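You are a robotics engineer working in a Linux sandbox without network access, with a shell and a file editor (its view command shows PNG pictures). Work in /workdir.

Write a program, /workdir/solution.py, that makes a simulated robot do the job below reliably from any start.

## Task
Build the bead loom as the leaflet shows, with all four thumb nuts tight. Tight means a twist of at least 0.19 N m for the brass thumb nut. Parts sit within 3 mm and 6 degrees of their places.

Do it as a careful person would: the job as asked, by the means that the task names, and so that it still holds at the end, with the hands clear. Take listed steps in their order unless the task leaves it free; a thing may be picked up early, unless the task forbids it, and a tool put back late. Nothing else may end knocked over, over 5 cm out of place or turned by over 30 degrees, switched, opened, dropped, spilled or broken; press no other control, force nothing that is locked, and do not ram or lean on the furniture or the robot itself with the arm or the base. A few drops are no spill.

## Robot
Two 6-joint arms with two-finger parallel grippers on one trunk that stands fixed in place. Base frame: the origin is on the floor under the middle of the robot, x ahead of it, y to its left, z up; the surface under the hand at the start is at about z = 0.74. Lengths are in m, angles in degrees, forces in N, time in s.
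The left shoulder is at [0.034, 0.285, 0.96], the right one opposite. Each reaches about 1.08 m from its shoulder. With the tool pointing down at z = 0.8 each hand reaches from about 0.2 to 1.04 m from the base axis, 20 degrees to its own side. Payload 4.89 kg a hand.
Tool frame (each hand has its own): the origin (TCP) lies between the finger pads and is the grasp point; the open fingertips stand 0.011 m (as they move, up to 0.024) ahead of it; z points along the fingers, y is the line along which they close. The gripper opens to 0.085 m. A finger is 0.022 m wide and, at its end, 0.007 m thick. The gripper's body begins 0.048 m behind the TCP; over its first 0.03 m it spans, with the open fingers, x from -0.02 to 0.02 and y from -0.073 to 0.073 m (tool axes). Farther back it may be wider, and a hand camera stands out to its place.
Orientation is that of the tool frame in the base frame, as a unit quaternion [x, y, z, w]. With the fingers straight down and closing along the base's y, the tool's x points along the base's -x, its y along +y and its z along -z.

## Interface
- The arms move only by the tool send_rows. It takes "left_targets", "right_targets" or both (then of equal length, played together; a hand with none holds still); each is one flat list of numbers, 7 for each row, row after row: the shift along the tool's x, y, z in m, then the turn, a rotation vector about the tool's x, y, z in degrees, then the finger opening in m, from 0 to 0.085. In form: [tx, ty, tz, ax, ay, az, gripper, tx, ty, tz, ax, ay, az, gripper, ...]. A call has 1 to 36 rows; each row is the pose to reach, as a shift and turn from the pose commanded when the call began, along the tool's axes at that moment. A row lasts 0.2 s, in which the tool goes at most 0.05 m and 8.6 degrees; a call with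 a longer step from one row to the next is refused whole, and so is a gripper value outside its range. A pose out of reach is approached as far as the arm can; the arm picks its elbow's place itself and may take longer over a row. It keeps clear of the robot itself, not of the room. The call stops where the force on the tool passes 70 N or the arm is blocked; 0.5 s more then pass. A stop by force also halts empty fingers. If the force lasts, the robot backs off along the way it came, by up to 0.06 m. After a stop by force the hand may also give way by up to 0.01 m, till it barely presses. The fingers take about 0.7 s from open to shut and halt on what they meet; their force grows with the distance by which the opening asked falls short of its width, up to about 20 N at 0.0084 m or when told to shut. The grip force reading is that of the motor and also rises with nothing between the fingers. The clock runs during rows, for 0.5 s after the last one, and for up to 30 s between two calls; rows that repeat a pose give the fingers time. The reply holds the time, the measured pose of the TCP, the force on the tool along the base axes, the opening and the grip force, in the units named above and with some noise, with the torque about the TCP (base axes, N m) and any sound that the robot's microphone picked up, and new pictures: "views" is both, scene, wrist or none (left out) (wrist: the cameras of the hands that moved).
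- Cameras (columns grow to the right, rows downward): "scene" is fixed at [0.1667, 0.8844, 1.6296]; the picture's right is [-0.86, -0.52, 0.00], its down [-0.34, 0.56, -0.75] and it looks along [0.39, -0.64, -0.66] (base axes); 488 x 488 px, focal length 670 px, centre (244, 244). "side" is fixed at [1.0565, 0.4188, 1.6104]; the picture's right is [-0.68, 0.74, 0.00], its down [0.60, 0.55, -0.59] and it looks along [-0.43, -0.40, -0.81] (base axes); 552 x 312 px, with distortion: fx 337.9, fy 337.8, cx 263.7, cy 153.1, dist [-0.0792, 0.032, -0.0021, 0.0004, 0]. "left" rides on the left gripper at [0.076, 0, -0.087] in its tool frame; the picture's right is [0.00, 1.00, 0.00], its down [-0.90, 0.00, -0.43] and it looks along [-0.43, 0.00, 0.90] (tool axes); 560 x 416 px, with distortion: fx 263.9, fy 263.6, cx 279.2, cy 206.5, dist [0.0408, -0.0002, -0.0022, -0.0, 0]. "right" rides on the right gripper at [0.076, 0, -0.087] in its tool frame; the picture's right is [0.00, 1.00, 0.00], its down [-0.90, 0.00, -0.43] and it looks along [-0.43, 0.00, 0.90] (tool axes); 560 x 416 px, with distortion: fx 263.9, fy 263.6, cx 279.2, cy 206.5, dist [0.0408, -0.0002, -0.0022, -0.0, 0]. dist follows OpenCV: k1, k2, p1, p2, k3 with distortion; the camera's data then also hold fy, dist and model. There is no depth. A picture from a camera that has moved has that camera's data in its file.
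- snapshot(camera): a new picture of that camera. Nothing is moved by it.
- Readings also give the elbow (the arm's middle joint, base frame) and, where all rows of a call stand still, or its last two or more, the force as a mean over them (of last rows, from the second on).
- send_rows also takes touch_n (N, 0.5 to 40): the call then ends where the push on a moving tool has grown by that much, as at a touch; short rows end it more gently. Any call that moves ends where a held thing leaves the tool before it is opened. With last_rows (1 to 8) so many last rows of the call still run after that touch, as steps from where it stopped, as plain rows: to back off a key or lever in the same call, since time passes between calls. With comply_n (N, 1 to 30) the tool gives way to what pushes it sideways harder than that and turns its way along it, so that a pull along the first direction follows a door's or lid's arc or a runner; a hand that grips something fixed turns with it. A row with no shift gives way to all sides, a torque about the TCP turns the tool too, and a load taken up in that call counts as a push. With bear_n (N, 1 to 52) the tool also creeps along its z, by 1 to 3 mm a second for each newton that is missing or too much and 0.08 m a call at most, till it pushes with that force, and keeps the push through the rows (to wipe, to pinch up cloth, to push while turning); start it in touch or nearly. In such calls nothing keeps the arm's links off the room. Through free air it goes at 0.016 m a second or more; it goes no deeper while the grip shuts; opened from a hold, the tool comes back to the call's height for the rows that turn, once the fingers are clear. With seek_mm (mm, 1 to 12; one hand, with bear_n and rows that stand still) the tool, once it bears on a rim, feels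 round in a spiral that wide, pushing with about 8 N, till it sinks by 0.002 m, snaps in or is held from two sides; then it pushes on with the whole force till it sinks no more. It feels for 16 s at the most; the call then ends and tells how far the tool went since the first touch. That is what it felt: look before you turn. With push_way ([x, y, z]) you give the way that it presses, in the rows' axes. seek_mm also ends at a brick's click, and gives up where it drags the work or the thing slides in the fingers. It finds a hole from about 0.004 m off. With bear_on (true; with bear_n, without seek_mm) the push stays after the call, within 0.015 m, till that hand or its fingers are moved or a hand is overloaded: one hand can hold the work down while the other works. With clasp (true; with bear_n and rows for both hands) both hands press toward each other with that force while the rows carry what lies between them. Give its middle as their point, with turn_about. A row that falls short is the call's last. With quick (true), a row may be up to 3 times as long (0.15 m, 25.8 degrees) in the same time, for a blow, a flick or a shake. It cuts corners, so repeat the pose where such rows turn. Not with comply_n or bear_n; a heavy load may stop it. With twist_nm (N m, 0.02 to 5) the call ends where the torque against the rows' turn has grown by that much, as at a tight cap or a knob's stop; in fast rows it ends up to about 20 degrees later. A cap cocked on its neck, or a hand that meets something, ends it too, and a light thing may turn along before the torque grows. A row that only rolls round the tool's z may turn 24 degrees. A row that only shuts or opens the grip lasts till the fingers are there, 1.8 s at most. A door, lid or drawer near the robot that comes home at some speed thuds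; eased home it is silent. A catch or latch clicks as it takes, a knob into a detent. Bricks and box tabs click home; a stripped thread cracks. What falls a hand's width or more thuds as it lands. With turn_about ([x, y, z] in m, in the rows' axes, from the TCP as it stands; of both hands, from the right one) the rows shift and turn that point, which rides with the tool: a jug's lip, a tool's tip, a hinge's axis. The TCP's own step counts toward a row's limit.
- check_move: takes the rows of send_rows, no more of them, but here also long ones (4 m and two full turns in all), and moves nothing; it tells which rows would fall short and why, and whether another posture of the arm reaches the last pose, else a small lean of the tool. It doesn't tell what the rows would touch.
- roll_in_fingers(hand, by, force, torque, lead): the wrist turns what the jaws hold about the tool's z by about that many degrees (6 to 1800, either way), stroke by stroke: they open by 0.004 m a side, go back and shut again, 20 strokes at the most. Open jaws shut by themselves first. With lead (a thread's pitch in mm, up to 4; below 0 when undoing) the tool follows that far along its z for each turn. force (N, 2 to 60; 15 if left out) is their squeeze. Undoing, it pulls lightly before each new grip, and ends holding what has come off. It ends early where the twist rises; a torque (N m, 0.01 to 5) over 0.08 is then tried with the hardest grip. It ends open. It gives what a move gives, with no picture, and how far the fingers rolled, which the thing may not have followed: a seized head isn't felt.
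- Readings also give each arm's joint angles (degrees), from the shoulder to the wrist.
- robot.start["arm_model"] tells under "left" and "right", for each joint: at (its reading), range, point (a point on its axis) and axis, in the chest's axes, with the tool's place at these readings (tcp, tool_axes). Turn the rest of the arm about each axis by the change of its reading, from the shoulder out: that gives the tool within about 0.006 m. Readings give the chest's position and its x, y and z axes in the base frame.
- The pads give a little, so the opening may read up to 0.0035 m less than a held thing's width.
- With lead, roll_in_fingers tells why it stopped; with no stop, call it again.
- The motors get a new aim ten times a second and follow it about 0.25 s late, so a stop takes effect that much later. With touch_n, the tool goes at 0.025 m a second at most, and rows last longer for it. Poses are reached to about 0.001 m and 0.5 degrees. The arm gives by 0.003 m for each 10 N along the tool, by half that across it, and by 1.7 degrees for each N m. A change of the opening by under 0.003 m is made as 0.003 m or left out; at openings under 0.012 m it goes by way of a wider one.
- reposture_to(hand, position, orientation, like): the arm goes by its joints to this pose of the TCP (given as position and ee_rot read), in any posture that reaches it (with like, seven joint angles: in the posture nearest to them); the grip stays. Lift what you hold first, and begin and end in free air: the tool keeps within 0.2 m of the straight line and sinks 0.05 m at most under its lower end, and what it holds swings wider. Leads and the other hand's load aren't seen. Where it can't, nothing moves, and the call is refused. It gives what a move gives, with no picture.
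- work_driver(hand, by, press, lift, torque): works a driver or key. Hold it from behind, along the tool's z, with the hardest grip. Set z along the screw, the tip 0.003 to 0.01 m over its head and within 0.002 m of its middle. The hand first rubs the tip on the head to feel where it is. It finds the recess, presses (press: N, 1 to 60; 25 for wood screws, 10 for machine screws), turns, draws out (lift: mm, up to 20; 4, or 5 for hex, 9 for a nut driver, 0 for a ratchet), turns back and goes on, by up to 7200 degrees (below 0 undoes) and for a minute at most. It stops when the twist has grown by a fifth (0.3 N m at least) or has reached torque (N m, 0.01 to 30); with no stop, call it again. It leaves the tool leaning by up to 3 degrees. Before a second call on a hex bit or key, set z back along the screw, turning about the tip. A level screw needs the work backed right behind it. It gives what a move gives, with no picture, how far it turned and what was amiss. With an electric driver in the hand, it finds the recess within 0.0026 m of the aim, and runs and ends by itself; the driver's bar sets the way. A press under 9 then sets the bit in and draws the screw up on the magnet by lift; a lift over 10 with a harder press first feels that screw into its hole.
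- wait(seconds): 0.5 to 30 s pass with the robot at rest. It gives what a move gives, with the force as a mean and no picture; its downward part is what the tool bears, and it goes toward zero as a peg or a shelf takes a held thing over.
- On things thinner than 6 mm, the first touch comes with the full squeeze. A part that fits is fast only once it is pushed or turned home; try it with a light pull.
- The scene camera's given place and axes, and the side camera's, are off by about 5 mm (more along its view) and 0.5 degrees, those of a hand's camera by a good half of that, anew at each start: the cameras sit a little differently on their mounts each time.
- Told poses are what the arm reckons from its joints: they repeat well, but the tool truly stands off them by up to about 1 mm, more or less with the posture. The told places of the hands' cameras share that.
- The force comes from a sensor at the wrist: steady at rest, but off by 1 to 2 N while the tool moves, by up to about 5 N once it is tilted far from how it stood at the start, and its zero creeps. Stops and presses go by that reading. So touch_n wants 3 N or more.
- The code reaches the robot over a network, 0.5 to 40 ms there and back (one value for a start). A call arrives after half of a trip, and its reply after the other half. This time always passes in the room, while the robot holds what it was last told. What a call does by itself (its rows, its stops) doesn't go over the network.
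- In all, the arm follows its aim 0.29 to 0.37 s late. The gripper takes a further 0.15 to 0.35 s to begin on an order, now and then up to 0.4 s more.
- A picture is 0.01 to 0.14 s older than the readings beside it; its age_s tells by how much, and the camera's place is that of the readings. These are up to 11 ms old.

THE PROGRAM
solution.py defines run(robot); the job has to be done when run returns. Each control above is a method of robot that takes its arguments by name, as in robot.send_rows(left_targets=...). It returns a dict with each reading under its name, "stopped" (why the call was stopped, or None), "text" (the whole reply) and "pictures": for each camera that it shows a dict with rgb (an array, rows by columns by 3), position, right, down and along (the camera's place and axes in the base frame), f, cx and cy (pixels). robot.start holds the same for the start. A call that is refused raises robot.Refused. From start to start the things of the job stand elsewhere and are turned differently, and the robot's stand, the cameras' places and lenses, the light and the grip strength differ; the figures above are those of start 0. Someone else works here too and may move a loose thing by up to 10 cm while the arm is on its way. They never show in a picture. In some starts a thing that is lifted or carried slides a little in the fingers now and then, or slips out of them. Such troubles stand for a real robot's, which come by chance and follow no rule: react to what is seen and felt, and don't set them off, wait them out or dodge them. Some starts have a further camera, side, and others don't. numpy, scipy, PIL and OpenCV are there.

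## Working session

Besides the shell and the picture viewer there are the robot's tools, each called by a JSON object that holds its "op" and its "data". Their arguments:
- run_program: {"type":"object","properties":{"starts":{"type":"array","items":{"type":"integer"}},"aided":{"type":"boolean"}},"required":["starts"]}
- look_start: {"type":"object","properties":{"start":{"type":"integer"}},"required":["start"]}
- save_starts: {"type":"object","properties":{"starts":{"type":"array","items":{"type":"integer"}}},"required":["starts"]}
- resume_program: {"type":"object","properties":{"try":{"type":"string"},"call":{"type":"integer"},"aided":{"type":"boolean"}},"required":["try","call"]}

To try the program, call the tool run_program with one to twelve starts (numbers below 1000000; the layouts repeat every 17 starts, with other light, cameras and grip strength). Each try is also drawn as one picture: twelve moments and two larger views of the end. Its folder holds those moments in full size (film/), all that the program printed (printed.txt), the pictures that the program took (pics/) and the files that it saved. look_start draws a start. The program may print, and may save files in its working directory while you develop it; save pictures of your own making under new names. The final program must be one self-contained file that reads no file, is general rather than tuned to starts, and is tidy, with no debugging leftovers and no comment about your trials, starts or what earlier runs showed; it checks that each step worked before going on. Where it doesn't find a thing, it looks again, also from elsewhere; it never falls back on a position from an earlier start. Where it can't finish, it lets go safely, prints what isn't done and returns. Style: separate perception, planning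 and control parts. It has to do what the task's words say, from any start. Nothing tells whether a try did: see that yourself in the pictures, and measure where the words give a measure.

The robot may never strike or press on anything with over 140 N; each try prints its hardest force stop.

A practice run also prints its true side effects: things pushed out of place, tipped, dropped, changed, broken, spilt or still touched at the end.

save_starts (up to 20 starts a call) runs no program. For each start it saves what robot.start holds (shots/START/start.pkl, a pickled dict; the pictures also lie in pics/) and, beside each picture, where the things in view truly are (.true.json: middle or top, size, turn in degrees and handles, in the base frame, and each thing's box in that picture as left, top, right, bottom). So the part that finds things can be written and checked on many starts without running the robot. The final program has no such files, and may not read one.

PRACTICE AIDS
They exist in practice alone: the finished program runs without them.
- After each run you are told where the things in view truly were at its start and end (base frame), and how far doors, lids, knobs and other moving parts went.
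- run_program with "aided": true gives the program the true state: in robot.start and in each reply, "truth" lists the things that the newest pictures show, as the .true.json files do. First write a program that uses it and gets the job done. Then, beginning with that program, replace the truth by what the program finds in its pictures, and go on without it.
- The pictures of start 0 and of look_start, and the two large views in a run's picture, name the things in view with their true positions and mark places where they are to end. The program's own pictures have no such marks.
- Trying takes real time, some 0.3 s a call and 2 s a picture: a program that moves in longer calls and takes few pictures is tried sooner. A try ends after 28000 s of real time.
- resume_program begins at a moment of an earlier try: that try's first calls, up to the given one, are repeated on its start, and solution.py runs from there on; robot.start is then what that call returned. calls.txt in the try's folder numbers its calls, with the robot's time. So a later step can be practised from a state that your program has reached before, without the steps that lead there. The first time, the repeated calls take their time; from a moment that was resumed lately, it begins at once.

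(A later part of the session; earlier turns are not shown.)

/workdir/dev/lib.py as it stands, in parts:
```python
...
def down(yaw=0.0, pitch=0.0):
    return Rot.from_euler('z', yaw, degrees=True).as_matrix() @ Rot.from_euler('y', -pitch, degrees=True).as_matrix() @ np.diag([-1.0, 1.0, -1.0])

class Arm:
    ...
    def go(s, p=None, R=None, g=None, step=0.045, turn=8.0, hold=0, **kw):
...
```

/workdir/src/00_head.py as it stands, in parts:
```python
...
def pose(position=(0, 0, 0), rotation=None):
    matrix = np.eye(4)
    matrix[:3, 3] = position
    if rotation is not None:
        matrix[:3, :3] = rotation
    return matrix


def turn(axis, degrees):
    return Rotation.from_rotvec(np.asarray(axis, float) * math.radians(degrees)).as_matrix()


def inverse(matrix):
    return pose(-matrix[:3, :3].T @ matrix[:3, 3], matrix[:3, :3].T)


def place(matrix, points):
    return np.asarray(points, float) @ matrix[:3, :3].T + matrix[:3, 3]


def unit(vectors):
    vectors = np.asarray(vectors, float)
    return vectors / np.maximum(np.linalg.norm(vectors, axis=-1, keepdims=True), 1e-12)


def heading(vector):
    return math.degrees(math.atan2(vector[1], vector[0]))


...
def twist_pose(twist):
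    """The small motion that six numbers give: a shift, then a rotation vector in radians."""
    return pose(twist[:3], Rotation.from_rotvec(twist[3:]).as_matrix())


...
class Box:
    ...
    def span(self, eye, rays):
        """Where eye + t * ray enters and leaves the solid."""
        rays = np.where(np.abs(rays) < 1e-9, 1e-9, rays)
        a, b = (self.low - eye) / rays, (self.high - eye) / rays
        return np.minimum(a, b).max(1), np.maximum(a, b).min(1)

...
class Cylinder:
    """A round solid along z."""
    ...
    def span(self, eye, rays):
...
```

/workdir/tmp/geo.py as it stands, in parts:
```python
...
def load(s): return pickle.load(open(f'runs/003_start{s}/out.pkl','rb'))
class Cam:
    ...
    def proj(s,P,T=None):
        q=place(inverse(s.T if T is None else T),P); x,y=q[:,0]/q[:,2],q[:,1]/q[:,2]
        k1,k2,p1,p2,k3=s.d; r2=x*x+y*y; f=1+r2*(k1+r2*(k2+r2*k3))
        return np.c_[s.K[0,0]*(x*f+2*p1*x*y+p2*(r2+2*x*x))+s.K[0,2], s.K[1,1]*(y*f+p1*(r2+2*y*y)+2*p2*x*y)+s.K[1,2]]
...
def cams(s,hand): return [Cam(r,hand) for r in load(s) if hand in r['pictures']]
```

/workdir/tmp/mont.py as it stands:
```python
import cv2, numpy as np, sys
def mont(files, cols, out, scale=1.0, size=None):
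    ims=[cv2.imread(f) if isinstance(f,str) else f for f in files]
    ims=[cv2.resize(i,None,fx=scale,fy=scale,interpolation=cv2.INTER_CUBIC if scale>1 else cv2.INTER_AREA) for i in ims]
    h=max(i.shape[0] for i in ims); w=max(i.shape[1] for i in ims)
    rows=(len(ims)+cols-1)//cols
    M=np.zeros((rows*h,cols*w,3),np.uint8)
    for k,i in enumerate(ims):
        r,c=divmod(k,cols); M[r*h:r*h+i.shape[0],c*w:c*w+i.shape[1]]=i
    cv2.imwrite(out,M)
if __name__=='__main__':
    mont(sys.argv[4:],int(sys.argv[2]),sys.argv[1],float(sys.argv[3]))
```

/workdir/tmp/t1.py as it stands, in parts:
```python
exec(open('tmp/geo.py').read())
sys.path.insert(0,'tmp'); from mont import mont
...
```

View /workdir/tmp/a.png

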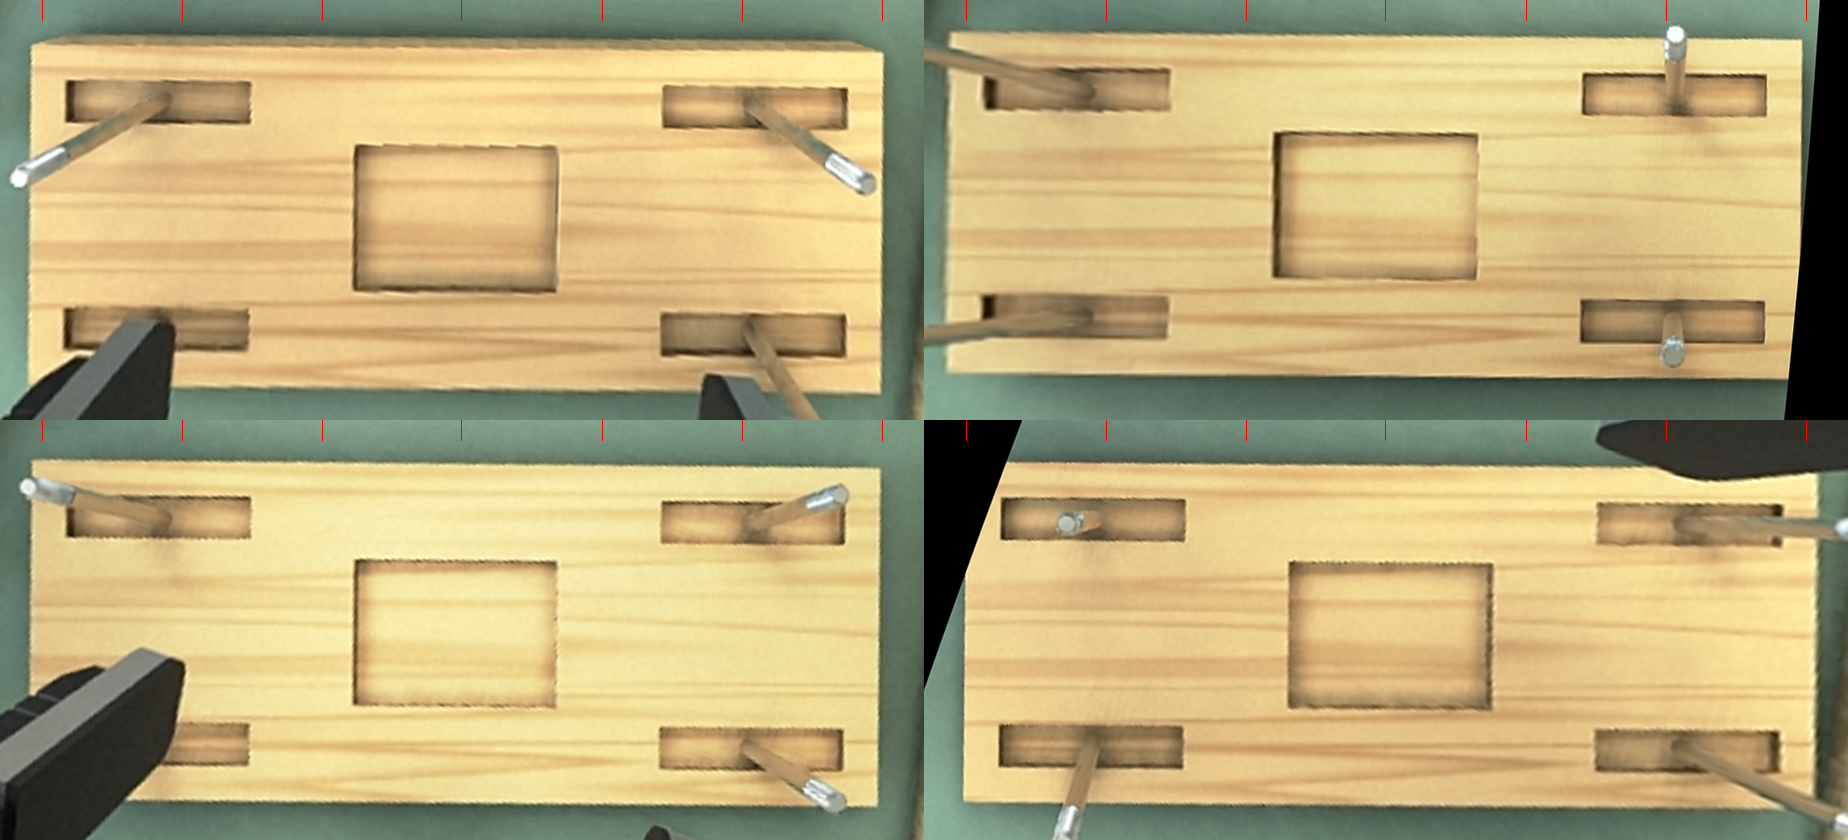

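```bash
cd /workdir; cat > tmp/edges.py <<'E'
exec(open('tmp/geo.py').read())
from scipy.spatial import cKDTree
def seg(a,b,n1,n2,step=2.5,trim=1.2,tag=0):
    a,b=np.array(a,float),np.array(b,float); L=np.linalg.norm(b-a); t=(b-a)/L
    n=max(1,int(round((L-2*trim)/step))); s=trim+(np.arange(n)+.5)/n*(L-2*trim)
    return np.c_[a+s[:,None]*t,np.tile(np.r_[t,n1,n2,tag],(n,1))]
def rect(cx,cy,z,hx,hy,up=1,out=1,step=4,tag=0):
    c=np.array([cx,cy,z]); E=[]
    for s in(-1,1):
        E.append(seg(c+[-hx,s*hy,0],c+[hx,s*hy,0],up*Z,out*s*Y,step,tag=tag))
        E.append(seg(c+[s*hx,-hy,0],c+[s*hx,hy,0],up*Z,out*s*X,step,tag=tag))
    return np.vstack(E)
def circ(cx,cy,z,r,up=1,out=1,n=24,tag=0):
    a=(np.arange(n)+.5)*2*np.pi/n; rad=np.c_[np.cos(a),np.sin(a),0*a]
    return np.c_[np.array([cx,cy,z])+r*rad,np.cross(Z,rad),np.tile(up*Z,(n,1)),out*rad,np.full(n,tag)]
def flank(eye,cx,cy,r,z0,z1,n=8,tag=0):
    d=eye[:2]-[cx,cy]; D=np.linalg.norm(d); a0=math.atan2(d[1],d[0]); da=math.acos(min(1,r/D)); E=[]
    for s in(-1,1):
        rad=np.array([math.cos(a0+s*da),math.sin(a0+s*da),0]); zs=z0+(np.arange(n)+.5)/n*(z1-z0)
        v=np.r_[d/D,0]
        E.append(np.c_[np.array([cx,cy,0])+r*rad+zs[:,None]*Z,np.tile(np.r_[Z,unit(rad+v),unit(rad-v),tag],(n,1))])
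    return np.vstack(E)
def prism(poly,hy,step=2.5):
    """poly counter-clockwise in (x,z)"""
    P=np.array([[x,0,z] for x,z in poly],float); N=[unit(np.array([(b-a)[2],0,-(b-a)[0]])) for a,b in zip(P,np.roll(P,-1,0))]; E=[]
    for i,(a,b) in enumerate(zip(P,np.roll(P,-1,0))):
        for s in(-1,1): E.append(seg(a+s*hy*Y,b+s*hy*Y,N[i],s*Y,step,tag=i))
        if np.cross(N[i-1],N[i])[1]<0: E.append(seg(a-hy*Y,a+hy*Y,N[i-1],N[i],step,tag=100+i))
    return np.vstack(E)
def prep(c):
    if not hasattr(c,'img'):
        c.img=c.rgb.astype(np.float32)
        g=cv2.GaussianBlur(c.img,(0,0),0.7)
        c.gx=cv2.Scharr(g,cv2.CV_32F,1,0)/32; c.gy=cv2.Scharr(g,cv2.CV_32F,0,1)/32
        dark=(g.max(2)<75).astype(np.uint8); n,lab=cv2.connectedComponents(dark)
        m=np.isin(lab,[l for l in np.unique(lab[-1]) if l]).astype(np.uint8)
        m=cv2.morphologyEx(m,cv2.MORPH_CLOSE,np.ones((25,25),np.uint8)); c.mask=cv2.dilate(m,np.ones((25,25),np.uint8))>0
def measure(c,P,T,reach):
    prep(c)
    uv=c.proj(P); t=unit(c.proj(P+0.1*T)-uv); n=np.c_[-t[:,1],t[:,0]]
    s=np.arange(-reach-.5,reach+.6,.25); g=0
    for k in(-1,0,1):
        q=(uv[:,None]+s[None,:,None]*n[:,None]+k*t[:,None]).astype(np.float32)
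        g=g+cv2.remap(c.gx,q[...,0],q[...,1],cv2.INTER_CUBIC)*n[:,None,0:1]+cv2.remap(c.gy,q[...,0],q[...,1],cv2.INTER_CUBIC)*n[:,None,1:2]
    m=np.linalg.norm(g,axis=2)/3
    m=ndimage.gaussian_filter1d(m,1.0,axis=1)
    peak=(m[:,1:-1]>m[:,:-2])&(m[:,1:-1]>=m[:,2:])
    sc=peak*m[:,1:-1]*np.exp(-.5*(s[1:-1]/(reach*.7))**2); i=sc.argmax(1)+1; r=np.arange(len(P))
    a,b,d=m[r,i-1],m[r,i],m[r,i+1]; off=s[i]+.25*.5*(a-d)/np.minimum(a-2*b+d,-1e-6)
    ok=(sc.max(1)>0)&(b>5)
    return uv+off[:,None]*n,n,ok,b
def visible(c,T,E,solids,usemask=True,gap=3.0):
    prep(c)
    eye=place(inverse(T),c.T[:3,3]); v=unit(eye-E[:,:3]); a=(v*E[:,6:9]).sum(1); b=(v*E[:,9:12]).sum(1)
    ok=(np.maximum(a,b)>0.05)&(np.abs((v*E[:,3:6]).sum(1))<.93)
    rays=E[:,:3]+0.15*(E[:,6:9]+E[:,9:12])*0-eye
    for S,Ts in solids:
        e=place(inverse(Ts),c.T[:3,3]); rr=place(inverse(Ts)@T,E[:,:3])-e
        t0,t1=S.span(e,rr); ok&=~((t0<t1-0.002)&(t0<0.99)&(t1>0))
    P=place(T,E[:,:3]); uv=c.proj(P); q=place(inverse(c.T),P)
    ok&=(q[:,2]>20)&(uv[:,0]>6)&(uv[:,0]<553)&(uv[:,1]>6)&(uv[:,1]<409)&(np.abs(q[:,0])<1.3*q[:,2])
    if usemask:
        ii=np.clip(uv,0,[559,415]).astype(int); ok&=~c.mask[ii[:,1],ii[:,0]]
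    idx=np.where(ok)[0]
    if len(idx)>1:
        u=uv[idx]; t=unit(c.proj(P[idx]+.1*E[idx,3:6]@T[:3,:3].T)-u); d=u[:,None]-u[None]
        al=np.abs((d*t[:,None]).sum(2)); ac=np.abs(d[...,0]*t[:,None,1]-d[...,1]*t[:,None,0])
        d3=E[idx,None,:3]-E[None,idx,:3]; off=np.linalg.norm(np.cross(d3,E[idx,None,3:6]),axis=2)
        near=(al<4)&(ac<gap)&(np.abs(t@t.T)>.8)&(off>1.5)
        idx=idx[~near.any(1)]
    return idx
def draw(c,P,M=None,box=None,z=4):
    uv=c.proj(P)
    if box is None: box=np.r_[np.maximum(uv.min(0)-10,0),uv.max(0)+10].astype(int)
    im=cv2.resize(c.rgb[box[1]:box[3],box[0]:box[2],::-1],None,fx=z,fy=z,interpolation=cv2.INTER_CUBIC)
    for A,col in((uv,(0,255,0)),(M,(255,0,255))):
        if A is None: continue
        for p in (A-box[:2]+.5)*z-.5: cv2.circle(im,(int(p[0]*16),int(p[1]*16)),16,col,-1,cv2.LINE_AA,4)
    return im
E
cat > tmp/t2.py <<'E'
exec(open('tmp/edges.py').read())
sys.path.insert(0,'tmp'); from mont import mont
names=['H','px','py','phx','phy','dhx','dhy','hx','hy','sr','sz']
d0=np.array([20,105,40,32.5,7.5,35.7,25.7,150,60,3,86.])
def model(d,eye):
    H,px,py,phx,phy,dhx,dhy,hx,hy,sr,sz=d
    E=[rect(0,0,H,150,60,step=6,tag=0),rect(0,0,H,35.7,25.7,out=-1,tag=1),rect(0,0,0,150,60,up=-1,step=6,tag=4)]
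    E[0][:,:2]*=[hx/150,hy/60]; E[1][:,:2]*=[dhx/35.7,dhy/25.7]; E[2][:,:2]*=[hx/150,hy/60]
    for a in(-1,1):
        for b in(-1,1):
            e=rect(0,0,H,32.5,7.5,out=-1,step=3,tag=2); e[:,:2]=e[:,:2]*[phx/32.5,phy/7.5]+[a*px,b*py]; E.append(e)
            E.append(flank(eye,a*px,b*py,sr,72,83,n=5,tag=3))
    return np.vstack(E)
solids=[Box([-150,-60,0],[150,60,19])]+[Cylinder(2.9,0,86,(a*105,b*40)) for a in(-1,1) for b in(-1,1)]
res={}
for s,c0,yaw in((0,[734,-26,740],-95),(1,[550,-68,740],-98),(11,[668,-16,740],-97)):
  for hand in('left','right'):
    C=[c for c in cams(s,hand) if c.tag in('base','stud')]
    x=np.r_[np.zeros(12),d0,np.zeros(6*len(C))]; nd=len(d0)
    def un(x):
        T=pose(c0,turn(Z,yaw))@twist_pose(x[:6]*[1,1,1,.01,.01,.01]); M=twist_pose(x[6:12]*[1,1,1,.01,.01,.01])
        for k,c in enumerate(C): c.T=c.told@M@twist_pose(x[12+nd+6*k:][:6]*[1,1,1,.01,.01,.01])
        return T,x[12:12+nd]
    for reach in(9,7,4,3,2,2):
        T,d=un(x); obs=[]
        for c in C:
            eye=place(inverse(T),c.T[:3,3]); E=model(d,eye); idx=visible(c,T,E,[(S,T) for S in solids])
            m,n,ok,b=measure(c,place(T,E[idx,:3]),E[idx,3:6]@T[:3,:3].T,reach); obs.append((c,eye,idx[ok],m[ok],n[ok]))
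        def f(x,raw=False):
            T,d=un(x); r=[((c.proj(place(T,model(d,eye)[idx,:3]))-m)*n).sum(1) for c,eye,idx,m,n in obs]
            if raw: return r
            r=np.hstack(r); sc=reach/5; r=np.sign(r)*np.sqrt(sc*sc*np.log1p((r/sc)**2))/0.3/2
            return np.r_[r,x[:6]/[50,50,50,.01,.01,50],x[6:12]/[5,5,5,1,1,1],(d-d0)/(3 if reach<5 else .01),(x[12+nd:].reshape(-1,6)/[.15,.15,.15,.03,.03,.03]).ravel()]
        x=least_squares(f,x,method='trf',max_nfev=5).x
    T,d=un(x); r=f(x,True)
    print(s,hand,T[:3,3],round(heading(T[:3,0]),2),'mount',x[6:9],np.degrees(x[9:12]*.01),'med',np.median(np.abs(np.hstack(r))).round(3))
    print('    ',dict(zip(names,d.round(2).tolist())),'jit',x[12+nd:].reshape(-1,6).std(0))
    res[s,hand]=twist_pose(x[6:12]*[1,1,1,.01,.01,.01])
    if s==0 and hand=='left': mont([draw(c,place(T,model(d,eye)[idx,:3]),m,z=3) for c,eye,idx,m,n in (obs[0],obs[8])],1,'tmp/a.png')
pickle.dump(res,open('tmp/mounts.pkl','wb'))
E
time python3 tmp/t2.py
```

```text
0 left [733.87 -24.9  742.17] -94.73 mount [-0.81 -1.26 -1.05] [ 0.03 -0.02  0.24] med 0.102
     {'H': 19.18, 'px': 105.03, 'py': 39.97, 'phx': 32.61, 'phy': 7.61, 'dhx': 36.04, 'dhy': 25.92, 'hx': 149.98, 'hy': 59.92, 'sr': 2.9, 'sz': 86.0} jit [0.1  0.09 0.07 0.01 0.01 0.01]
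0 right [734.51 -24.22 744.36] -94.64 mount [-0.61 -0.15  5.95] [ 0.12  0.27 -0.21] med 0.125
     {'H': 19.14, 'px': 104.98, 'py': 39.97, 'phx': 32.54, 'phy': 7.59, 'dhx': 36.02, 'dhy': 25.93, 'hx': 149.96, 'hy': 59.97, 'sr': 2.88, 'sz': 86.0} jit [0.08 0.12 0.16 0.02 0.01 0.02]
1 left [549.72 -68.57 743.54] -98.18 mount [2.16 0.76 2.56] [-0.15 -0.17  0.1 ] med 0.111
     {'H': 18.85, 'px': 105.08, 'py': 40.01, 'phx': 32.55, 'phy': 7.56, 'dhx': 36.11, 'dhy': 25.88, 'hx': 150.2, 'hy': 60.14, 'sr': 2.94, 'sz': 86.0} jit [0.09 0.07 0.09 0.01 0.01 0.01]
1 right [549.48 -69.18 743.65] -98.15 mount [1.55 1.02 0.86] [-0.21 -0.25 -0.11] med 0.088
     {'H': 19.15, 'px': 105.46, 'py': 40.14, 'phx': 32.79, 'phy': 7.66, 'dhx': 36.3, 'dhy': 26.04, 'hx': 150.55, 'hy': 60.17, 'sr': 2.95, 'sz': 86.0} jit [0.07 0.05 0.08 0.01 0.01 0.01]
11 left [668.06 -16.28 743.24] -96.94 mount [-1.12  0.54  0.15] [-0.01 -0.07 -0.41] med 0.101
     {'H': 19.03, 'px': 105.1, 'py': 40.02, 'phx': 32.57, 'phy': 7.57, 'dhx': 36.09, 'dhy': 25.89, 'hx': 150.13, 'hy': 60.08, 'sr': 2.95, 'sz': 86.0} jit [0.07 0.08 0.1  0.01 0.01 0.01]
11 right [667.94 -16.3  743.77] -96.92 mount [-0.21  1.11 -4.47] [-0.09  0.02  0.35] med 0.104
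     {'H': 19.07, 'px': 105.06, 'py': 39.98, 'phx': 32.6, 'phy': 7.59, 'dhx': 36.18, 'dhy': 25.91, 'hx': 150.03, 'hy': 60.0, 'sr': 2.93, 'sz': 86.0} jit [0.1  0.07 0.08 0.01 0.01 0.01]
real	2m34.404s
user	2m50.489s
sys	0m0.440s
```

```bash
cd /workdir; cat > tmp/dims.py <<'E'
exec(open('tmp/edges.py').read())
sys.path.insert(0,'tmp'); from mont import mont
MO=pickle.load(open('tmp/mounts.pkl','rb'))
def views(s,hand,tags):
    C=[c for c in cams(s,hand) if c.tag in tags]
    for c in C: c.T=c.told@MO[s,hand]
    return C
def fitdims(C,T0s,model,solids,dims,free=(1,1,1,0,0,1),reaches=(4,3,2,2,2),others=(),gap=3.0,usemask=True):
    names=list(dims); d0=np.array([dims[k] for k in names],float); nd=len(d0); K=len(T0s); free=np.array(free,float)
    x=np.r_[d0,np.zeros(6*K)]
    un=lambda x:([T@twist_pose(x[nd+6*k:][:6]*free*[1,1,1,.01,.01,.01]) for k,T in enumerate(T0s)],dict(zip(names,x[:nd])))
    for it,reach in enumerate(reaches):
        Ts,d=un(x); obs=[]
        for c in C:
          for k,T in enumerate(Ts):
            eye=place(inverse(T),c.T[:3,3]); E=model(d,eye); idx=visible(c,T,E,[(S,U) for U in Ts for S in solids(d)]+list(others),gap=gap,usemask=usemask)
            if len(idx)<3: continue
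            m,n,ok,b=measure(c,place(T,E[idx,:3]),E[idx,3:6]@T[:3,:3].T,reach); obs.append((c,k,eye,idx[ok],m[ok],n[ok]))
        # linear model of the points in the dims
        lin=[]
        for c,k,eye,idx,m,n in obs:
            P=model(d,eye)[idx,:3]; lin.append((P,np.stack([(model({**d,a:d[a]+1e-4},eye)[idx,:3]-P)/1e-4 for a in names],-1)))
        dn=x[:nd].copy()
        def f(x,raw=False):
            Ts,d=un(x); r=[((c.proj(place(Ts[k],P+J@(x[:nd]-dn)))-m)*n).sum(1) for (c,k,eye,idx,m,n),(P,J) in zip(obs,lin)]
            if raw: return r
            r=np.hstack(r); sc=reach/5; r=np.sign(r)*np.sqrt(sc*sc*np.log1p((r/sc)**2))/0.3/2
            return np.r_[r,(x[:nd]-d0)/(3 if it>0 else .01),x[nd:]/20]
        x=least_squares(f,x,max_nfev=6).x
    Ts,d=un(x); r=f(x,True)
    print({k:round(float(v),2) for k,v in d.items()},'med',np.median(np.abs(np.hstack(r))).round(3))
    for T in Ts: print('    ',T[:3,3],round(heading(T[:3,0]),2))
    return Ts,d,[draw(c,place(Ts[k],model(d,eye)[idx,:3]),m) for c,k,eye,idx,m,n in obs if k==0 and len(idx)>3]
def segn(a,b,n1,n2,n,tag=0):
    a,b=np.array(a,float),np.array(b,float); L=np.linalg.norm(b-a); t=(b-a)/L; s=.8+(np.arange(n)+.5)/n*(L-1.6)
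    return np.c_[a+s[:,None]*t,np.tile(np.r_[t,n1,n2,tag],(n,1))]
def prismn(poly,hy,ns):
    P=np.array([[x,0,z] for x,z in poly],float); N=[unit(np.array([(b-a)[2],0,-(b-a)[0]])) for a,b in zip(P,np.roll(P,-1,0))]; E=[]
    for i,(a,b) in enumerate(zip(P,np.roll(P,-1,0))):
        for s in(-1,1): E.append(segn(a+s*hy*Y,b+s*hy*Y,N[i],s*Y,ns[i]))
        if np.cross(N[i-1],N[i])[1]<0: E.append(segn(a-hy*Y,a+hy*Y,N[i-1],N[i],5))
    return np.vstack(E)
def rectn(z,hx,hy,up,out,nx,ny,c=0):
    return np.vstack([segn([-hx+c,s*hy,z],[hx-c,s*hy,z],up*Z,out*s*Y,nx) for s in(-1,1)]+[segn([s*hx,-hy+c,z],[s*hx,hy-c,z],up*Z,out*s*X,ny) for s in(-1,1)])
import json
def truth(s,name): return [pose(np.array(t['centre'])*1000,turn(Z,t['yaw'])) for t in json.load(open(f'shots/{s}/pics/000_side.true.json'))['things'] if t['name']==name]
E
cat > tmp/t3.py <<'E'
exec(open('tmp/dims.py').read())
def cheek(d,eye):
    L,h,a,b,z=d['L'],d['h'],d['a'],d['b'],d['z']
    poly=[(-L,-h),(L,-h),(L,h),(b,h),(b,z),(a,z),(a,h),(-a,h),(-a,z),(-b,z),(-b,h),(-L,h)]
    return np.vstack([prismn(poly,d['w'],[16,14,3,4,2,4,10,4,2,4,3,14]),circ(0,0,h,d['r'],out=-1,n=16)])
def cheeks(d):
    L,h,a,b,z,w=d['L']-.1,d['h']-.1,d['a']-.1,d['b']+.1,d['z']-.1,d['w']-.1
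    return [Box([-L,-w,-h],[L,w,z]),Box([-a,-w,z],[a,w,h]),Box([b,-w,z],[L,w,h]),Box([-b,-w,z],[-L,w,h])]
def keeper(d,eye):
    L,h,a,b,z=d['L'],d['h'],d['a'],d['b'],d['z']
    E=[prismn([(-L,z),(L,z),(L,h),(-L,h)],d['w'],[16,3,16,3]),circ(0,0,h,d['r'],out=-1,n=16)]
    for s in(-1,1):
        E.append(prismn([(min(s*a,s*b),-h),(max(s*a,s*b),-h),(max(s*a,s*b),z),(min(s*a,s*b),z)],d['lw'],[3,2,1,2]))
    return np.vstack(E)
def keepers(d): return [Box([-d['L']+.1,-d['w']+.1,d['z']+.1],[d['L']-.1,d['w']-.1,d['h']-.1])]+[Box([s*(d['a']+.1),-d['lw']+.1,-d['h']+.1],[s*(d['b']-.1),d['lw']-.1,d['z']]) for s in(-1,1)]
for s in (0,11):
    C=views(s,'left',['left'])
    Ts,d,im=fitdims(C,truth(s,'loom cheek')[:3],cheek,cheeks,dict(L=32,h=23,a=15,b=23,z=11,w=7,r=3.7))
    Ts2,d2,im2=fitdims(C,truth(s,'axle keeper')[:2],keeper,keepers,dict(L=32,h=7.5,a=16,b=22,z=-2.5,w=7,lw=6,r=3.5),others=[(S,T) for T in Ts for S in cheeks(d)])
    if s==0: mont(im[:4]+im2[:4],4,'tmp/a.png')
E
time python3 tmp/t3.py
```

```text
{'L': 32.05, 'h': 22.31, 'a': 15.63, 'b': 22.39, 'z': 10.66, 'w': 7.0, 'r': 3.3} med 0.229
     [616.21 214.07 768.05] -76.72
     [672.77 227.25 768.07] -76.7
     [729.33 240.57 768.65] -76.69
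{'L': 31.98, 'h': 6.77, 'a': 16.13, 'b': 22.07, 'z': -2.08, 'w': 7.01, 'lw': 6.69, 'r': 3.28} med 0.221
     [594.66 305.71 752.22] -76.85
     [651.32 318.98 751.87] -76.91
{'L': 31.97, 'h': 22.09, 'a': 15.6, 'b': 22.25, 'z': 10.46, 'w': 7.0, 'r': 3.3} med 0.244
     [524.08 244.41 769.14] -92.02
     [582.02 242.41 769.36] -91.98
     [639.97 240.43 769.48] -91.96
{'L': 31.87, 'h': 6.71, 'a': 15.98, 'b': 21.99, 'z': -1.93, 'w': 7.05, 'lw': 6.73, 'r': 3.32} med 0.215
     [527.36 338.26 753.22] -92.01
     [585.27 336.22 753.31] -92.09
real	0m7.214s
user	0m10.314s
sys	0m0.138s
```

View /workdir/tmp/a.png

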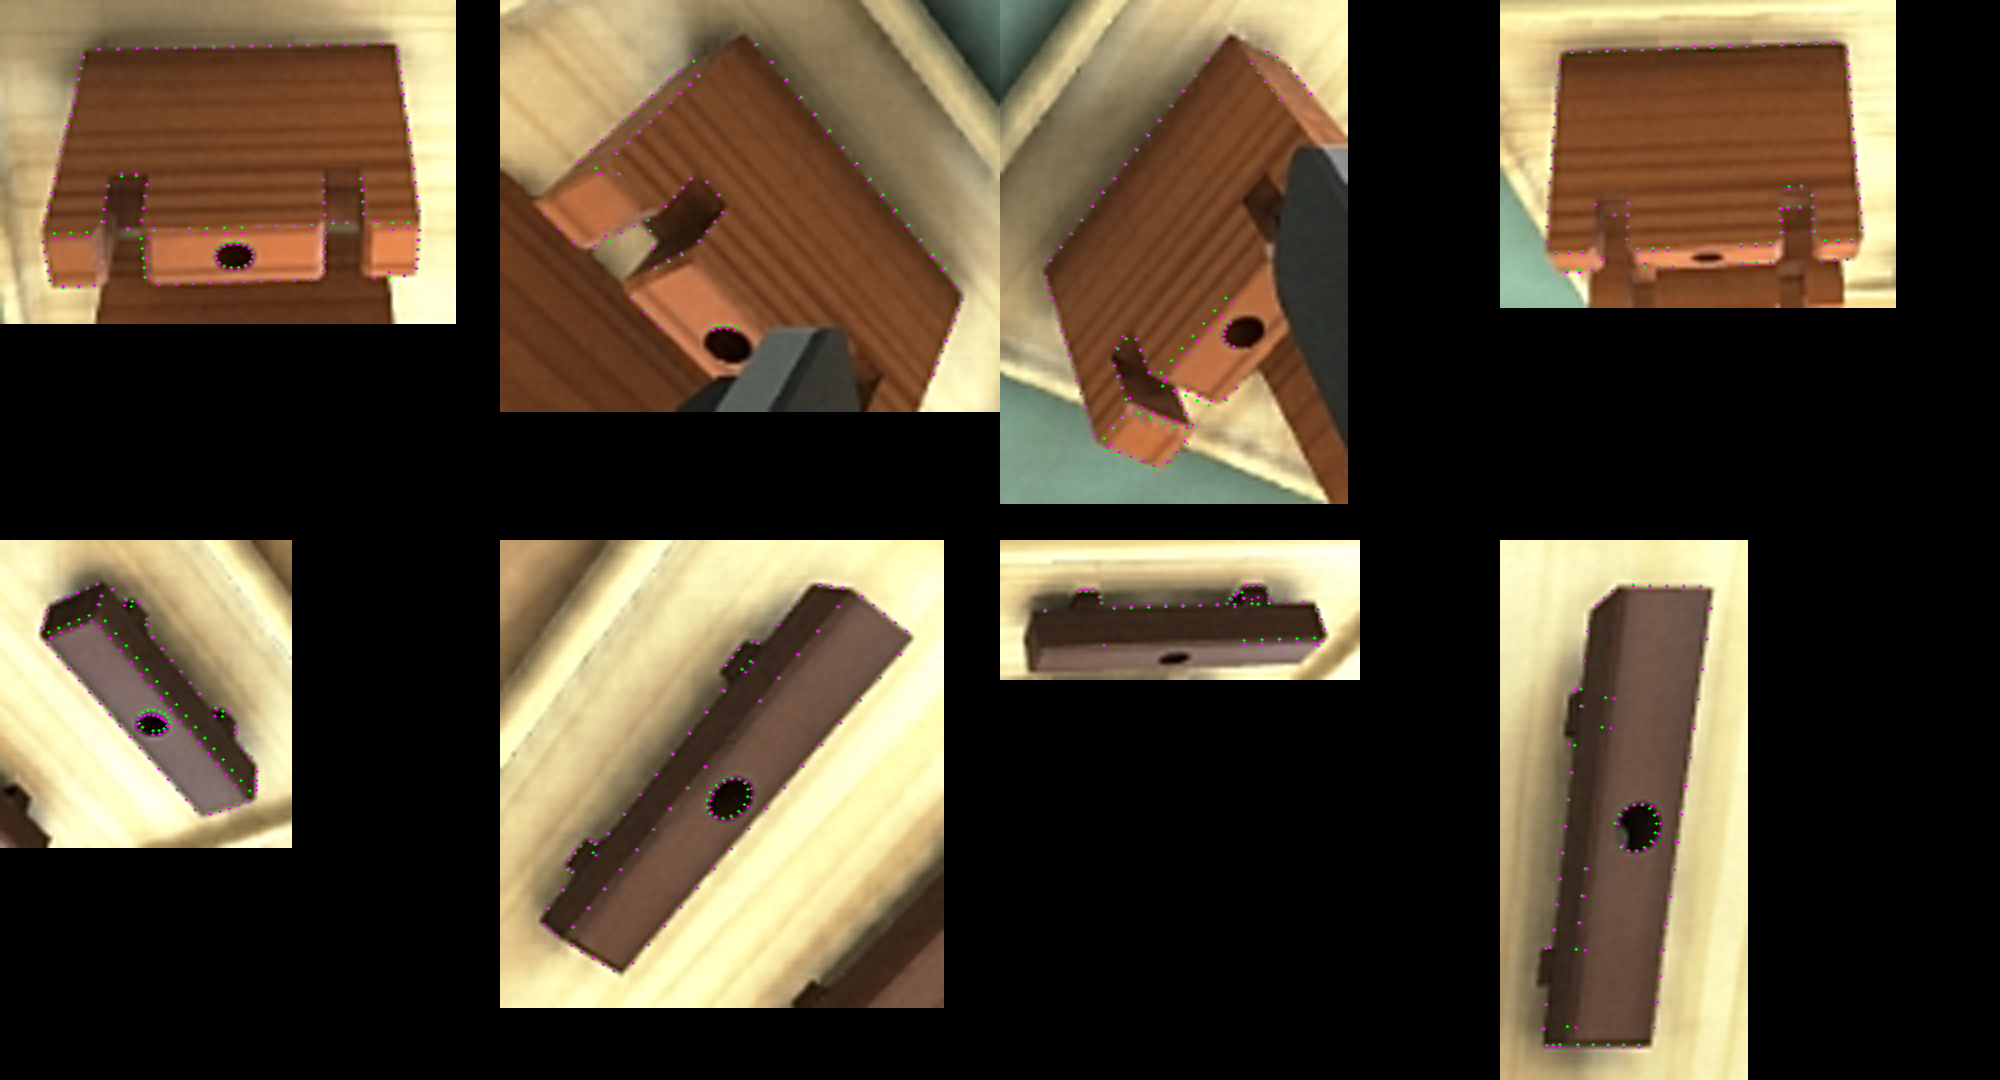

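```bash
cd /workdir; cat > dev/e3.py <<'E'
def run(robot):
    L = Arm(robot, 'left'); R = Arm(robot, 'right')
    t = robot.start['truth']
    get = lambda n: [x for x in t if x['name'] == n]
    out = []
    def keep(tag, r):
        r = dict(r); r['tag'] = tag; out.append(r)
        print(tag, r['time_s'], r['left_position'], r['left_grip_width'], r['left_grasp_force'], r['left_wrist_force'], r['stopped'])
    R.go([0.55, -0.3, 1.15])
    for name, z in (('loom cheek', 0.796), ('axle keeper', 0.773)):
        x = get(name)[1]; c = np.array(x['centre']); Rg = down(x['yaw'])
        L.go([c[0], c[1], 0.9], Rg, g=0.034)
        keep('pre', L.go([c[0], c[1], z + 0.03], hold=1, views='wrist'))
        L.go([c[0], c[1], z], step=0.01, hold=1)
        keep('grip', L.go(g=0.0, views='wrist'))
        keep('lift', L.go([c[0], c[1], 0.9], views='wrist'))
        P = np.array([0.62, 0.0, 0.95])
        Rh = Rot.from_euler('x', -90, degrees=True).as_matrix() @ down(-90)
        L.go(P + [0, 0.05, 0.05]); L.go(P, Rh)
        c2 = P + [0, -0.025, 0]
        R.go(g=0.085)
        for roll in (0, 90):
            L.go(P, Rh @ Rot.from_euler('z', roll, degrees=True).as_matrix())
            for d, yaw, pitch in ((0.15, 90, -10), (0.15, 90, 45)):
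                Rr = down(yaw, pitch)
                look = Rr @ np.array([-0.15, 0, 0.99])
                cam = c2 - look * 0.125
                keep('show', R.go(cam - Rr @ np.array([0.076, 0, -0.087]), Rr, hold=2, views='wrist'))
            R.go(R.p + [0, -0.06, 0.08])
        R.go([0.55, -0.3, 1.15], down())
        L.go(P, Rh); L.go(P + [0, 0.05, 0.05], Rg); L.go([c[0], c[1], 0.9]); L.go([c[0], c[1], z + 0.01])
        keep('down', L.go([c[0], c[1], z - 0.003], step=0.002, touch_n=3))
        print(L.last['text'])
        L.go(g=0.034); L.go([c[0], c[1], 0.9])
    pickle.dump(out, open('out.pkl', 'wb'))
E
cat dev/lib.py dev/e3.py > solution.py
```

```text
(no output)
```

{"op": "run_program", "data": {"starts": [1], "aided": true}}

```text
start 1: the program ran to its end; ended at 96 s after 49 calls; force stops 0; side effects: none; picture: runs/004_start1/film.png
truly, at the start (base frame, m): loom base middle [0.55, -0.068, 0.783], turned -98.0 degrees; loom cheek middle [0.467, 0.169, 0.769], turned -88.0 degrees; axle keeper middle [0.464, 0.263, 0.753], turned -88.0 degrees; loom cheek middle [0.525, 0.17, 0.769], turned -88.0 degrees; axle keeper middle [0.522, 0.264, 0.753], turned -88.0 degrees; loom cheek middle [0.583, 0.172, 0.769], turned -88.0 degrees; axle keeper middle [0.58, 0.266, 0.753], turned -88.0 degrees; loom cheek middle [0.641, 0.174, 0.769], turned -88.0 degrees; axle keeper middle [0.638, 0.268, 0.753], turned -88.0 degrees; warp roller middle [0.648, -0.279, 0.758], turned 95.0 degrees; spring bar middle [0.606, -0.335, 0.757], turned -100.0 degrees; warp roller middle [0.61, -0.386, 0.762], turned -90.0 degrees; spring bar middle [0.66, -0.472, 0.759], turned 178.0 degrees; bead dish middle [0.494, -0.425, 0.755], turned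 0.0 degrees; brass thumb nut middle [0.511, -0.494, 0.747], turned -150.0 degrees; brass thumb nut middle [0.611, -0.446, 0.753], turned 117.0 degrees
truly, at the end (base frame, m): loom base middle [0.55, -0.068, 0.783], turned -98.0 degrees; loom cheek middle [0.467, 0.169, 0.769], turned -88.0 degrees; axle keeper middle [0.464, 0.263, 0.753], turned -88.0 degrees; loom cheek middle [0.525, 0.18, 0.769], turned -88.0 degrees; axle keeper middle [0.522, 0.264, 0.753], turned -88.0 degrees; loom cheek middle [0.583, 0.172, 0.769], turned -88.0 degrees; axle keeper middle [0.58, 0.266, 0.753], turned -88.0 degrees; loom cheek middle [0.641, 0.174, 0.769], turned -88.0 degrees; axle keeper middle [0.638, 0.268, 0.753], turned -88.0 degrees; warp roller middle [0.648, -0.279, 0.758], turned 95.0 degrees; spring bar middle [0.606, -0.335, 0.757], turned -100.0 degrees; warp roller middle [0.61, -0.386, 0.762], turned -90.0 degrees; spring bar middle [0.66, -0.472, 0.759], turned 178.0 degrees; bead dish middle [0.494, -0.425, 0.755], turned 0.0 degrees; brass thumb nut middle [0.511, -0.494, 0.747], turned -150.0 degrees; brass thumb nut middle [0.611, -0.446, 0.753], turned 117.0 degrees
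bow: [0.2211, 0.374, 1.351]
right_position: [0.5504, -0.3004, 1.1497]
right_ee_rot: [0.001, 1.0, -0.002, 0.0]
right_wrist_force: [0.2, 0.2, 0.0]
right_ft_torque: [-0.03, 0.05, 0.01]
right_grip_width: 0.0852
right_grasp_force: 0.1
right_joint angles: [-1.6, -0.7, 0.0, 89.7, 89.0, 90.2, -1.4]
right_elbow: [0.055, -0.4129, 1.385]
left joints allow a turn about the tool's z of: [100.0, -250.0]
chest position: [-0.0, 0.0001, 0.96]
chest axes: [[1.0, 0.0, 0.0], [0.0, 1.0, 0.0], [0.0, 0.0, 1.0]]
pre 52.7 [0.5222, 0.2708, 0.8152] 0.0336 0.1 [-0.5, 0.1, 0.3] None
grip 55.6 [0.5214, 0.2719, 0.7854] 0.0 11.2 [0.2, 0.0, 0.5] None
stopped stopped in row 2 (left hand): the held thing left the tool; the commanded pose is now the measured one
lift 56.5 [0.5215, 0.2689, 0.8609] 0.0 17.0 [-0.1, 0.0, 0.2] stopped in row 2 (left hand): the held thing left the tool; the commanded pose is now the measured one
show 67.0 [0.6192, -0.0033, 0.9401] 0.0 17.4 [-0.1, -1.5, -1.9] None
show 69.4 [0.6192, -0.0034, 0.94] 0.0 17.0 [-0.7, -1.4, -1.4] None
show 76.3 [0.6196, -0.0033, 0.9399] 0.0 17.0 [-0.5, -1.5, -1.4] None
show 78.7 [0.6196, -0.0034, 0.9399] 0.0 17.0 [-0.9, -2.1, -1.0] None
stopped stopped in row 2 (left hand): the force on the tool changed by as much as was asked; the commanded pose now lies on the row's line, as far along as the tool got
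down 93.7 [0.5221, 0.2671, 0.7853] 0.0 10.8 [0.7, 0.3, 0.5] stopped in row 2 (left hand): the force on the tool changed by as much as was asked; the commanded pose now lies on the row's line, as far along as the tool got
time_s: 93.7
left_position: [0.5221, 0.2671, 0.7853]
left_ee_rot: [0.695, 0.719, 0.013, -0.011]
left_wrist_force: [0.7, 0.3, 0.5]
left_ft_torque: [-0.05, 0.04, 0.01]
left_grip_width: 0.0
left_grasp_force: 10.8
left_joint angles: [3.4, 21.5, 0.0, 125.3, 146.9, 92.0, -84.6]
left_elbow: [0.2149, 0.404, 1.3549]
right_position: [0.55, -0.3004, 1.15]
right_ee_rot: [0.001, 1.0, -0.003, 0.0]
right_wrist_force: [-0.1, 0.2, -0.1]
right_ft_torque: [-0.03, -0.02, 0.01]
right_grip_width: 0.0852
right_grasp_force: 0.1
right_joint angles: [-1.5, -0.7, 0.0, 89.7, 88.9, 90.3, -1.4]
right_elbow: [0.055, -0.4129, 1.3851]
left joints allow a turn about the tool's z of: [90.0, -260.0]
chest position: [-0.0, 0.0001, 0.96]
chest axes: [[1.0, 0.0, 0.0], [0.0, 1.0, 0.0], [0.0, 0.0, 1.0]]
stopped in row 2 (left hand): the force on the tool changed by as much as was asked; the commanded pose now lies on the row's line, as far along as the tool got
```

```bash
cd /workdir; grep -v -e "^right_" -e chest -e joint -e elbow runs/004_start1/printed.txt | cut -c1-250; python3 - <<'E'
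import sys,pickle; sys.path.insert(0,'tmp')
from mont import mont
import numpy as np
D=pickle.load(open('runs/004_start1/out.pkl','rb'))
g=lambda r:list(r['pictures'].values())[0]['rgb'][:,:,::-1]
gam=lambda i:(255*(i/255.)**0.7).astype(np.uint8)
mont([gam(g(r)[50:220,195:365]) for r in D if r['tag']=='show'],4,'tmp/a.png',2.8)
E
```

```text
pre 5.8 [0.5247, 0.1695, 0.8261] 0.0336 0.1 [-0.1, 0.1, 0.2] None
grip 8.9 [0.5248, 0.1694, 0.7961] 0.014 20.6 [-0.1, 0.5, 0.4] None
lift 10.1 [0.5247, 0.1695, 0.9005] 0.014 21.0 [-0.1, -0.1, -0.3] None
show 20.1 [0.6203, 0.0019, 0.9507] 0.014 20.4 [-0.9, -1.6, -4.3] None
show 22.6 [0.62, 0.0008, 0.9507] 0.014 20.8 [-0.7, -1.5, -1.8] None
show 29.4 [0.6202, 0.0008, 0.9511] 0.014 20.6 [-0.7, -1.6, -1.9] None
show 31.8 [0.6202, 0.0007, 0.9511] 0.014 20.5 [-1.0, -1.5, -1.6] None
down 47.5 [0.5248, 0.1776, 0.8015] 0.014 20.8 [-0.2, 0.0, 0.0] None
time_s: 47.5
left_position: [0.5248, 0.1776, 0.8015]
left_ee_rot: [0.695, 0.719, 0.013, -0.014]
left_wrist_force: [-0.2, 0.0, 0.0]
left_ft_torque: [-0.02, -0.03, 0.01]
left_grip_width: 0.014
left_grasp_force: 20.8
pre 52.7 [0.5222, 0.2708, 0.8152] 0.0336 0.1 [-0.5, 0.1, 0.3] None
grip 55.6 [0.5214, 0.2719, 0.7854] 0.0 11.2 [0.2, 0.0, 0.5] None
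stopped stopped in row 2 (left hand): the held thing left the tool; the commanded pose is now the measured one
lift 56.5 [0.5215, 0.2689, 0.8609] 0.0 17.0 [-0.1, 0.0, 0.2] stopped in row 2 (left hand): the held thing left the tool; the commanded pose is now the measured one
show 67.0 [0.6192, -0.0033, 0.9401] 0.0 17.4 [-0.1, -1.5, -1.9] None
show 69.4 [0.6192, -0.0034, 0.94] 0.0 17.0 [-0.7, -1.4, -1.4] None
show 76.3 [0.6196, -0.0033, 0.9399] 0.0 17.0 [-0.5, -1.5, -1.4] None
show 78.7 [0.6196, -0.0034, 0.9399] 0.0 17.0 [-0.9, -2.1, -1.0] None
stopped stopped in row 2 (left hand): the force on the tool changed by as much as was asked; the commanded pose now lies on the row's line, as far along as the tool got
down 93.7 [0.5221, 0.2671, 0.7853] 0.0 10.8 [0.7, 0.3, 0.5] stopped in row 2 (left hand): the force on the tool changed by as much as was asked; the commanded pose now lies on the row's line, as far along as the tool got
time_s: 93.7
left_position: [0.5221, 0.2671, 0.7853]
left_ee_rot: [0.695, 0.719, 0.013, -0.011]
left_wrist_force: [0.7, 0.3, 0.5]
left_ft_torque: [-0.05, 0.04, 0.01]
left_grip_width: 0.0
left_grasp_force: 10.8
stopped in row 2 (left hand): the force on the tool changed by as much as was asked; the commanded pose now lies on the row's line, as far along as the tool got
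```

View /workdir/tmp/a.png

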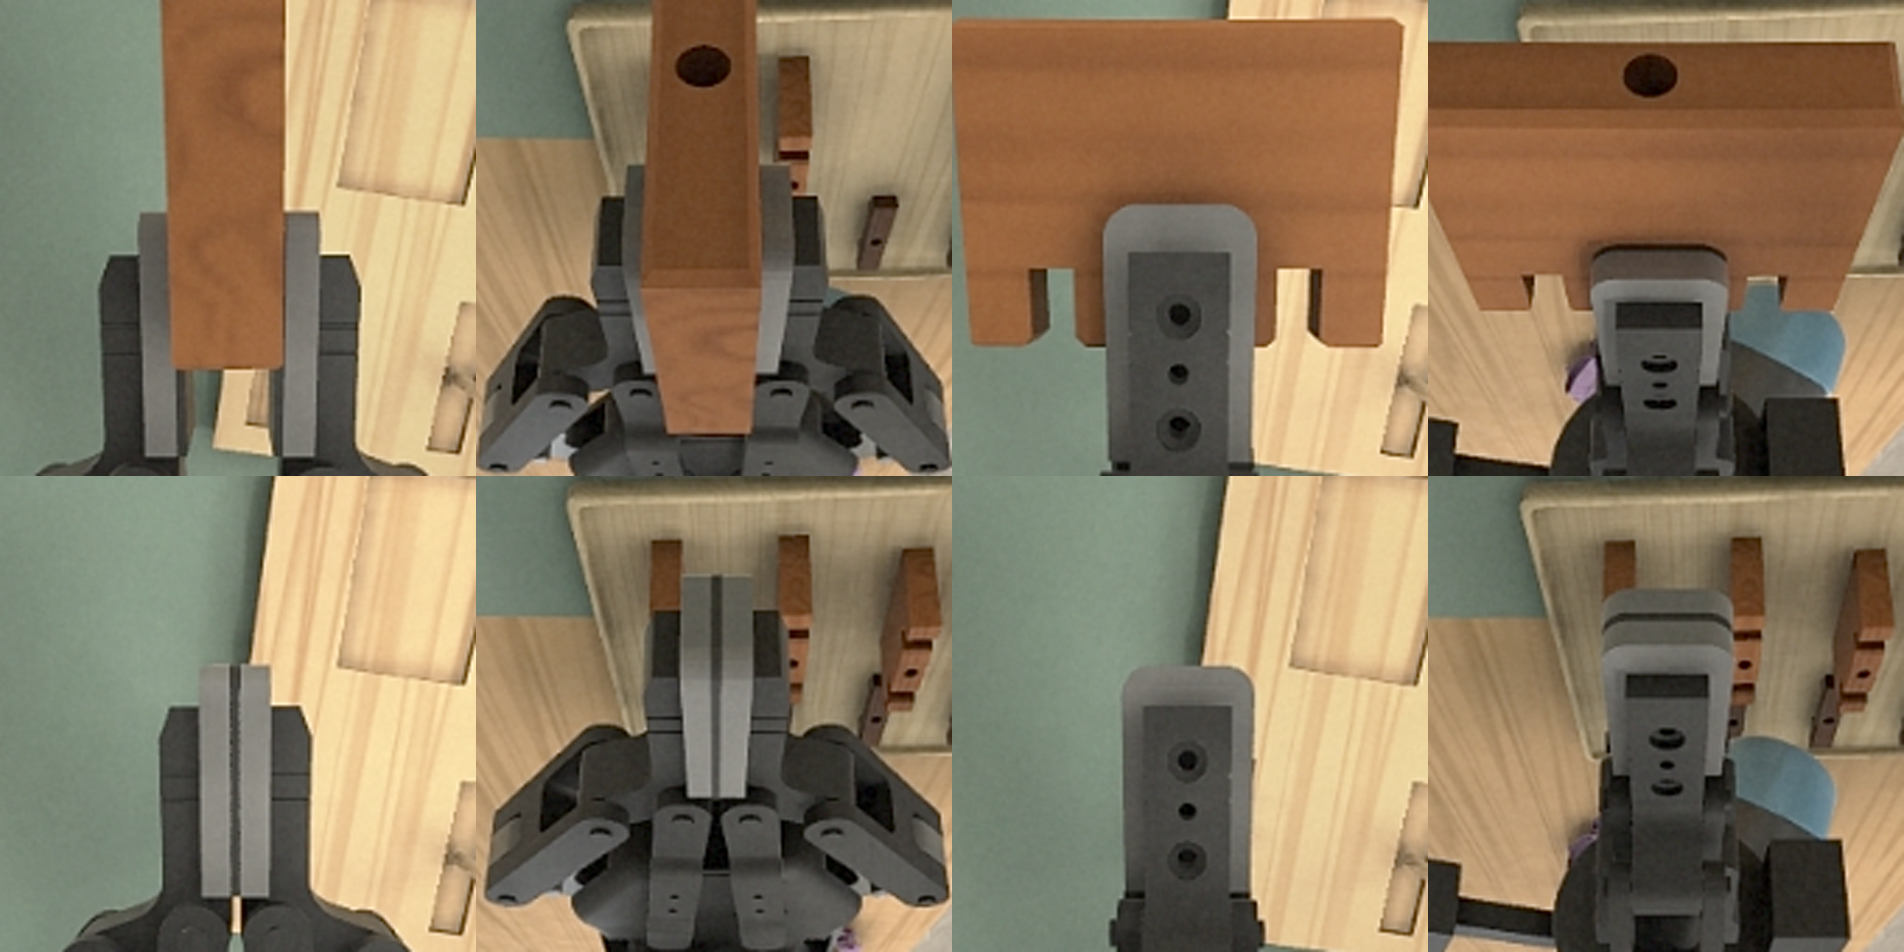

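```bash
cd /workdir; cat > tmp/t4.py <<'E'
exec(open('tmp/dims.py').read())
def crop(c,P,h,z):
    u=c.proj(np.array([P],float))[0].astype(int); im=np.pad(c.rgb[:,:,::-1],((100,100),(100,100),(0,0)))
    return cv2.resize(im[u[1]+100-h:u[1]+100+h,u[0]+100-h:u[0]+100+h][::-1,::-1],None,fx=z,fy=z,interpolation=cv2.INTER_CUBIC)
ims=[]
C=views(11,'right',['dish'])
for i in (0,3): ims.append(crop(C[i],[570,-300,753],40,5))
ims.append(crop(C[3],[594,-375,755],66,3))
C=views(1,'right',['right'])
ims.append(crop(C[0],[606,-335,757],80,2.5))
ims.append(crop(C[4],[610,-386,762],80,2.5))
ims.append(crop(C[3],[565,-386,762],40,5))
C=views(0,'left',['stud'])
T=pose([733.87,-24.9,740],turn(Z,-94.73))
for i in (0,2): ims.append(crop(C[i],place(T,[-105,40,75]),25,8))
mont(ims,4,'tmp/a.png')
E
python3 tmp/t4.py
```

```text
(no output)
```

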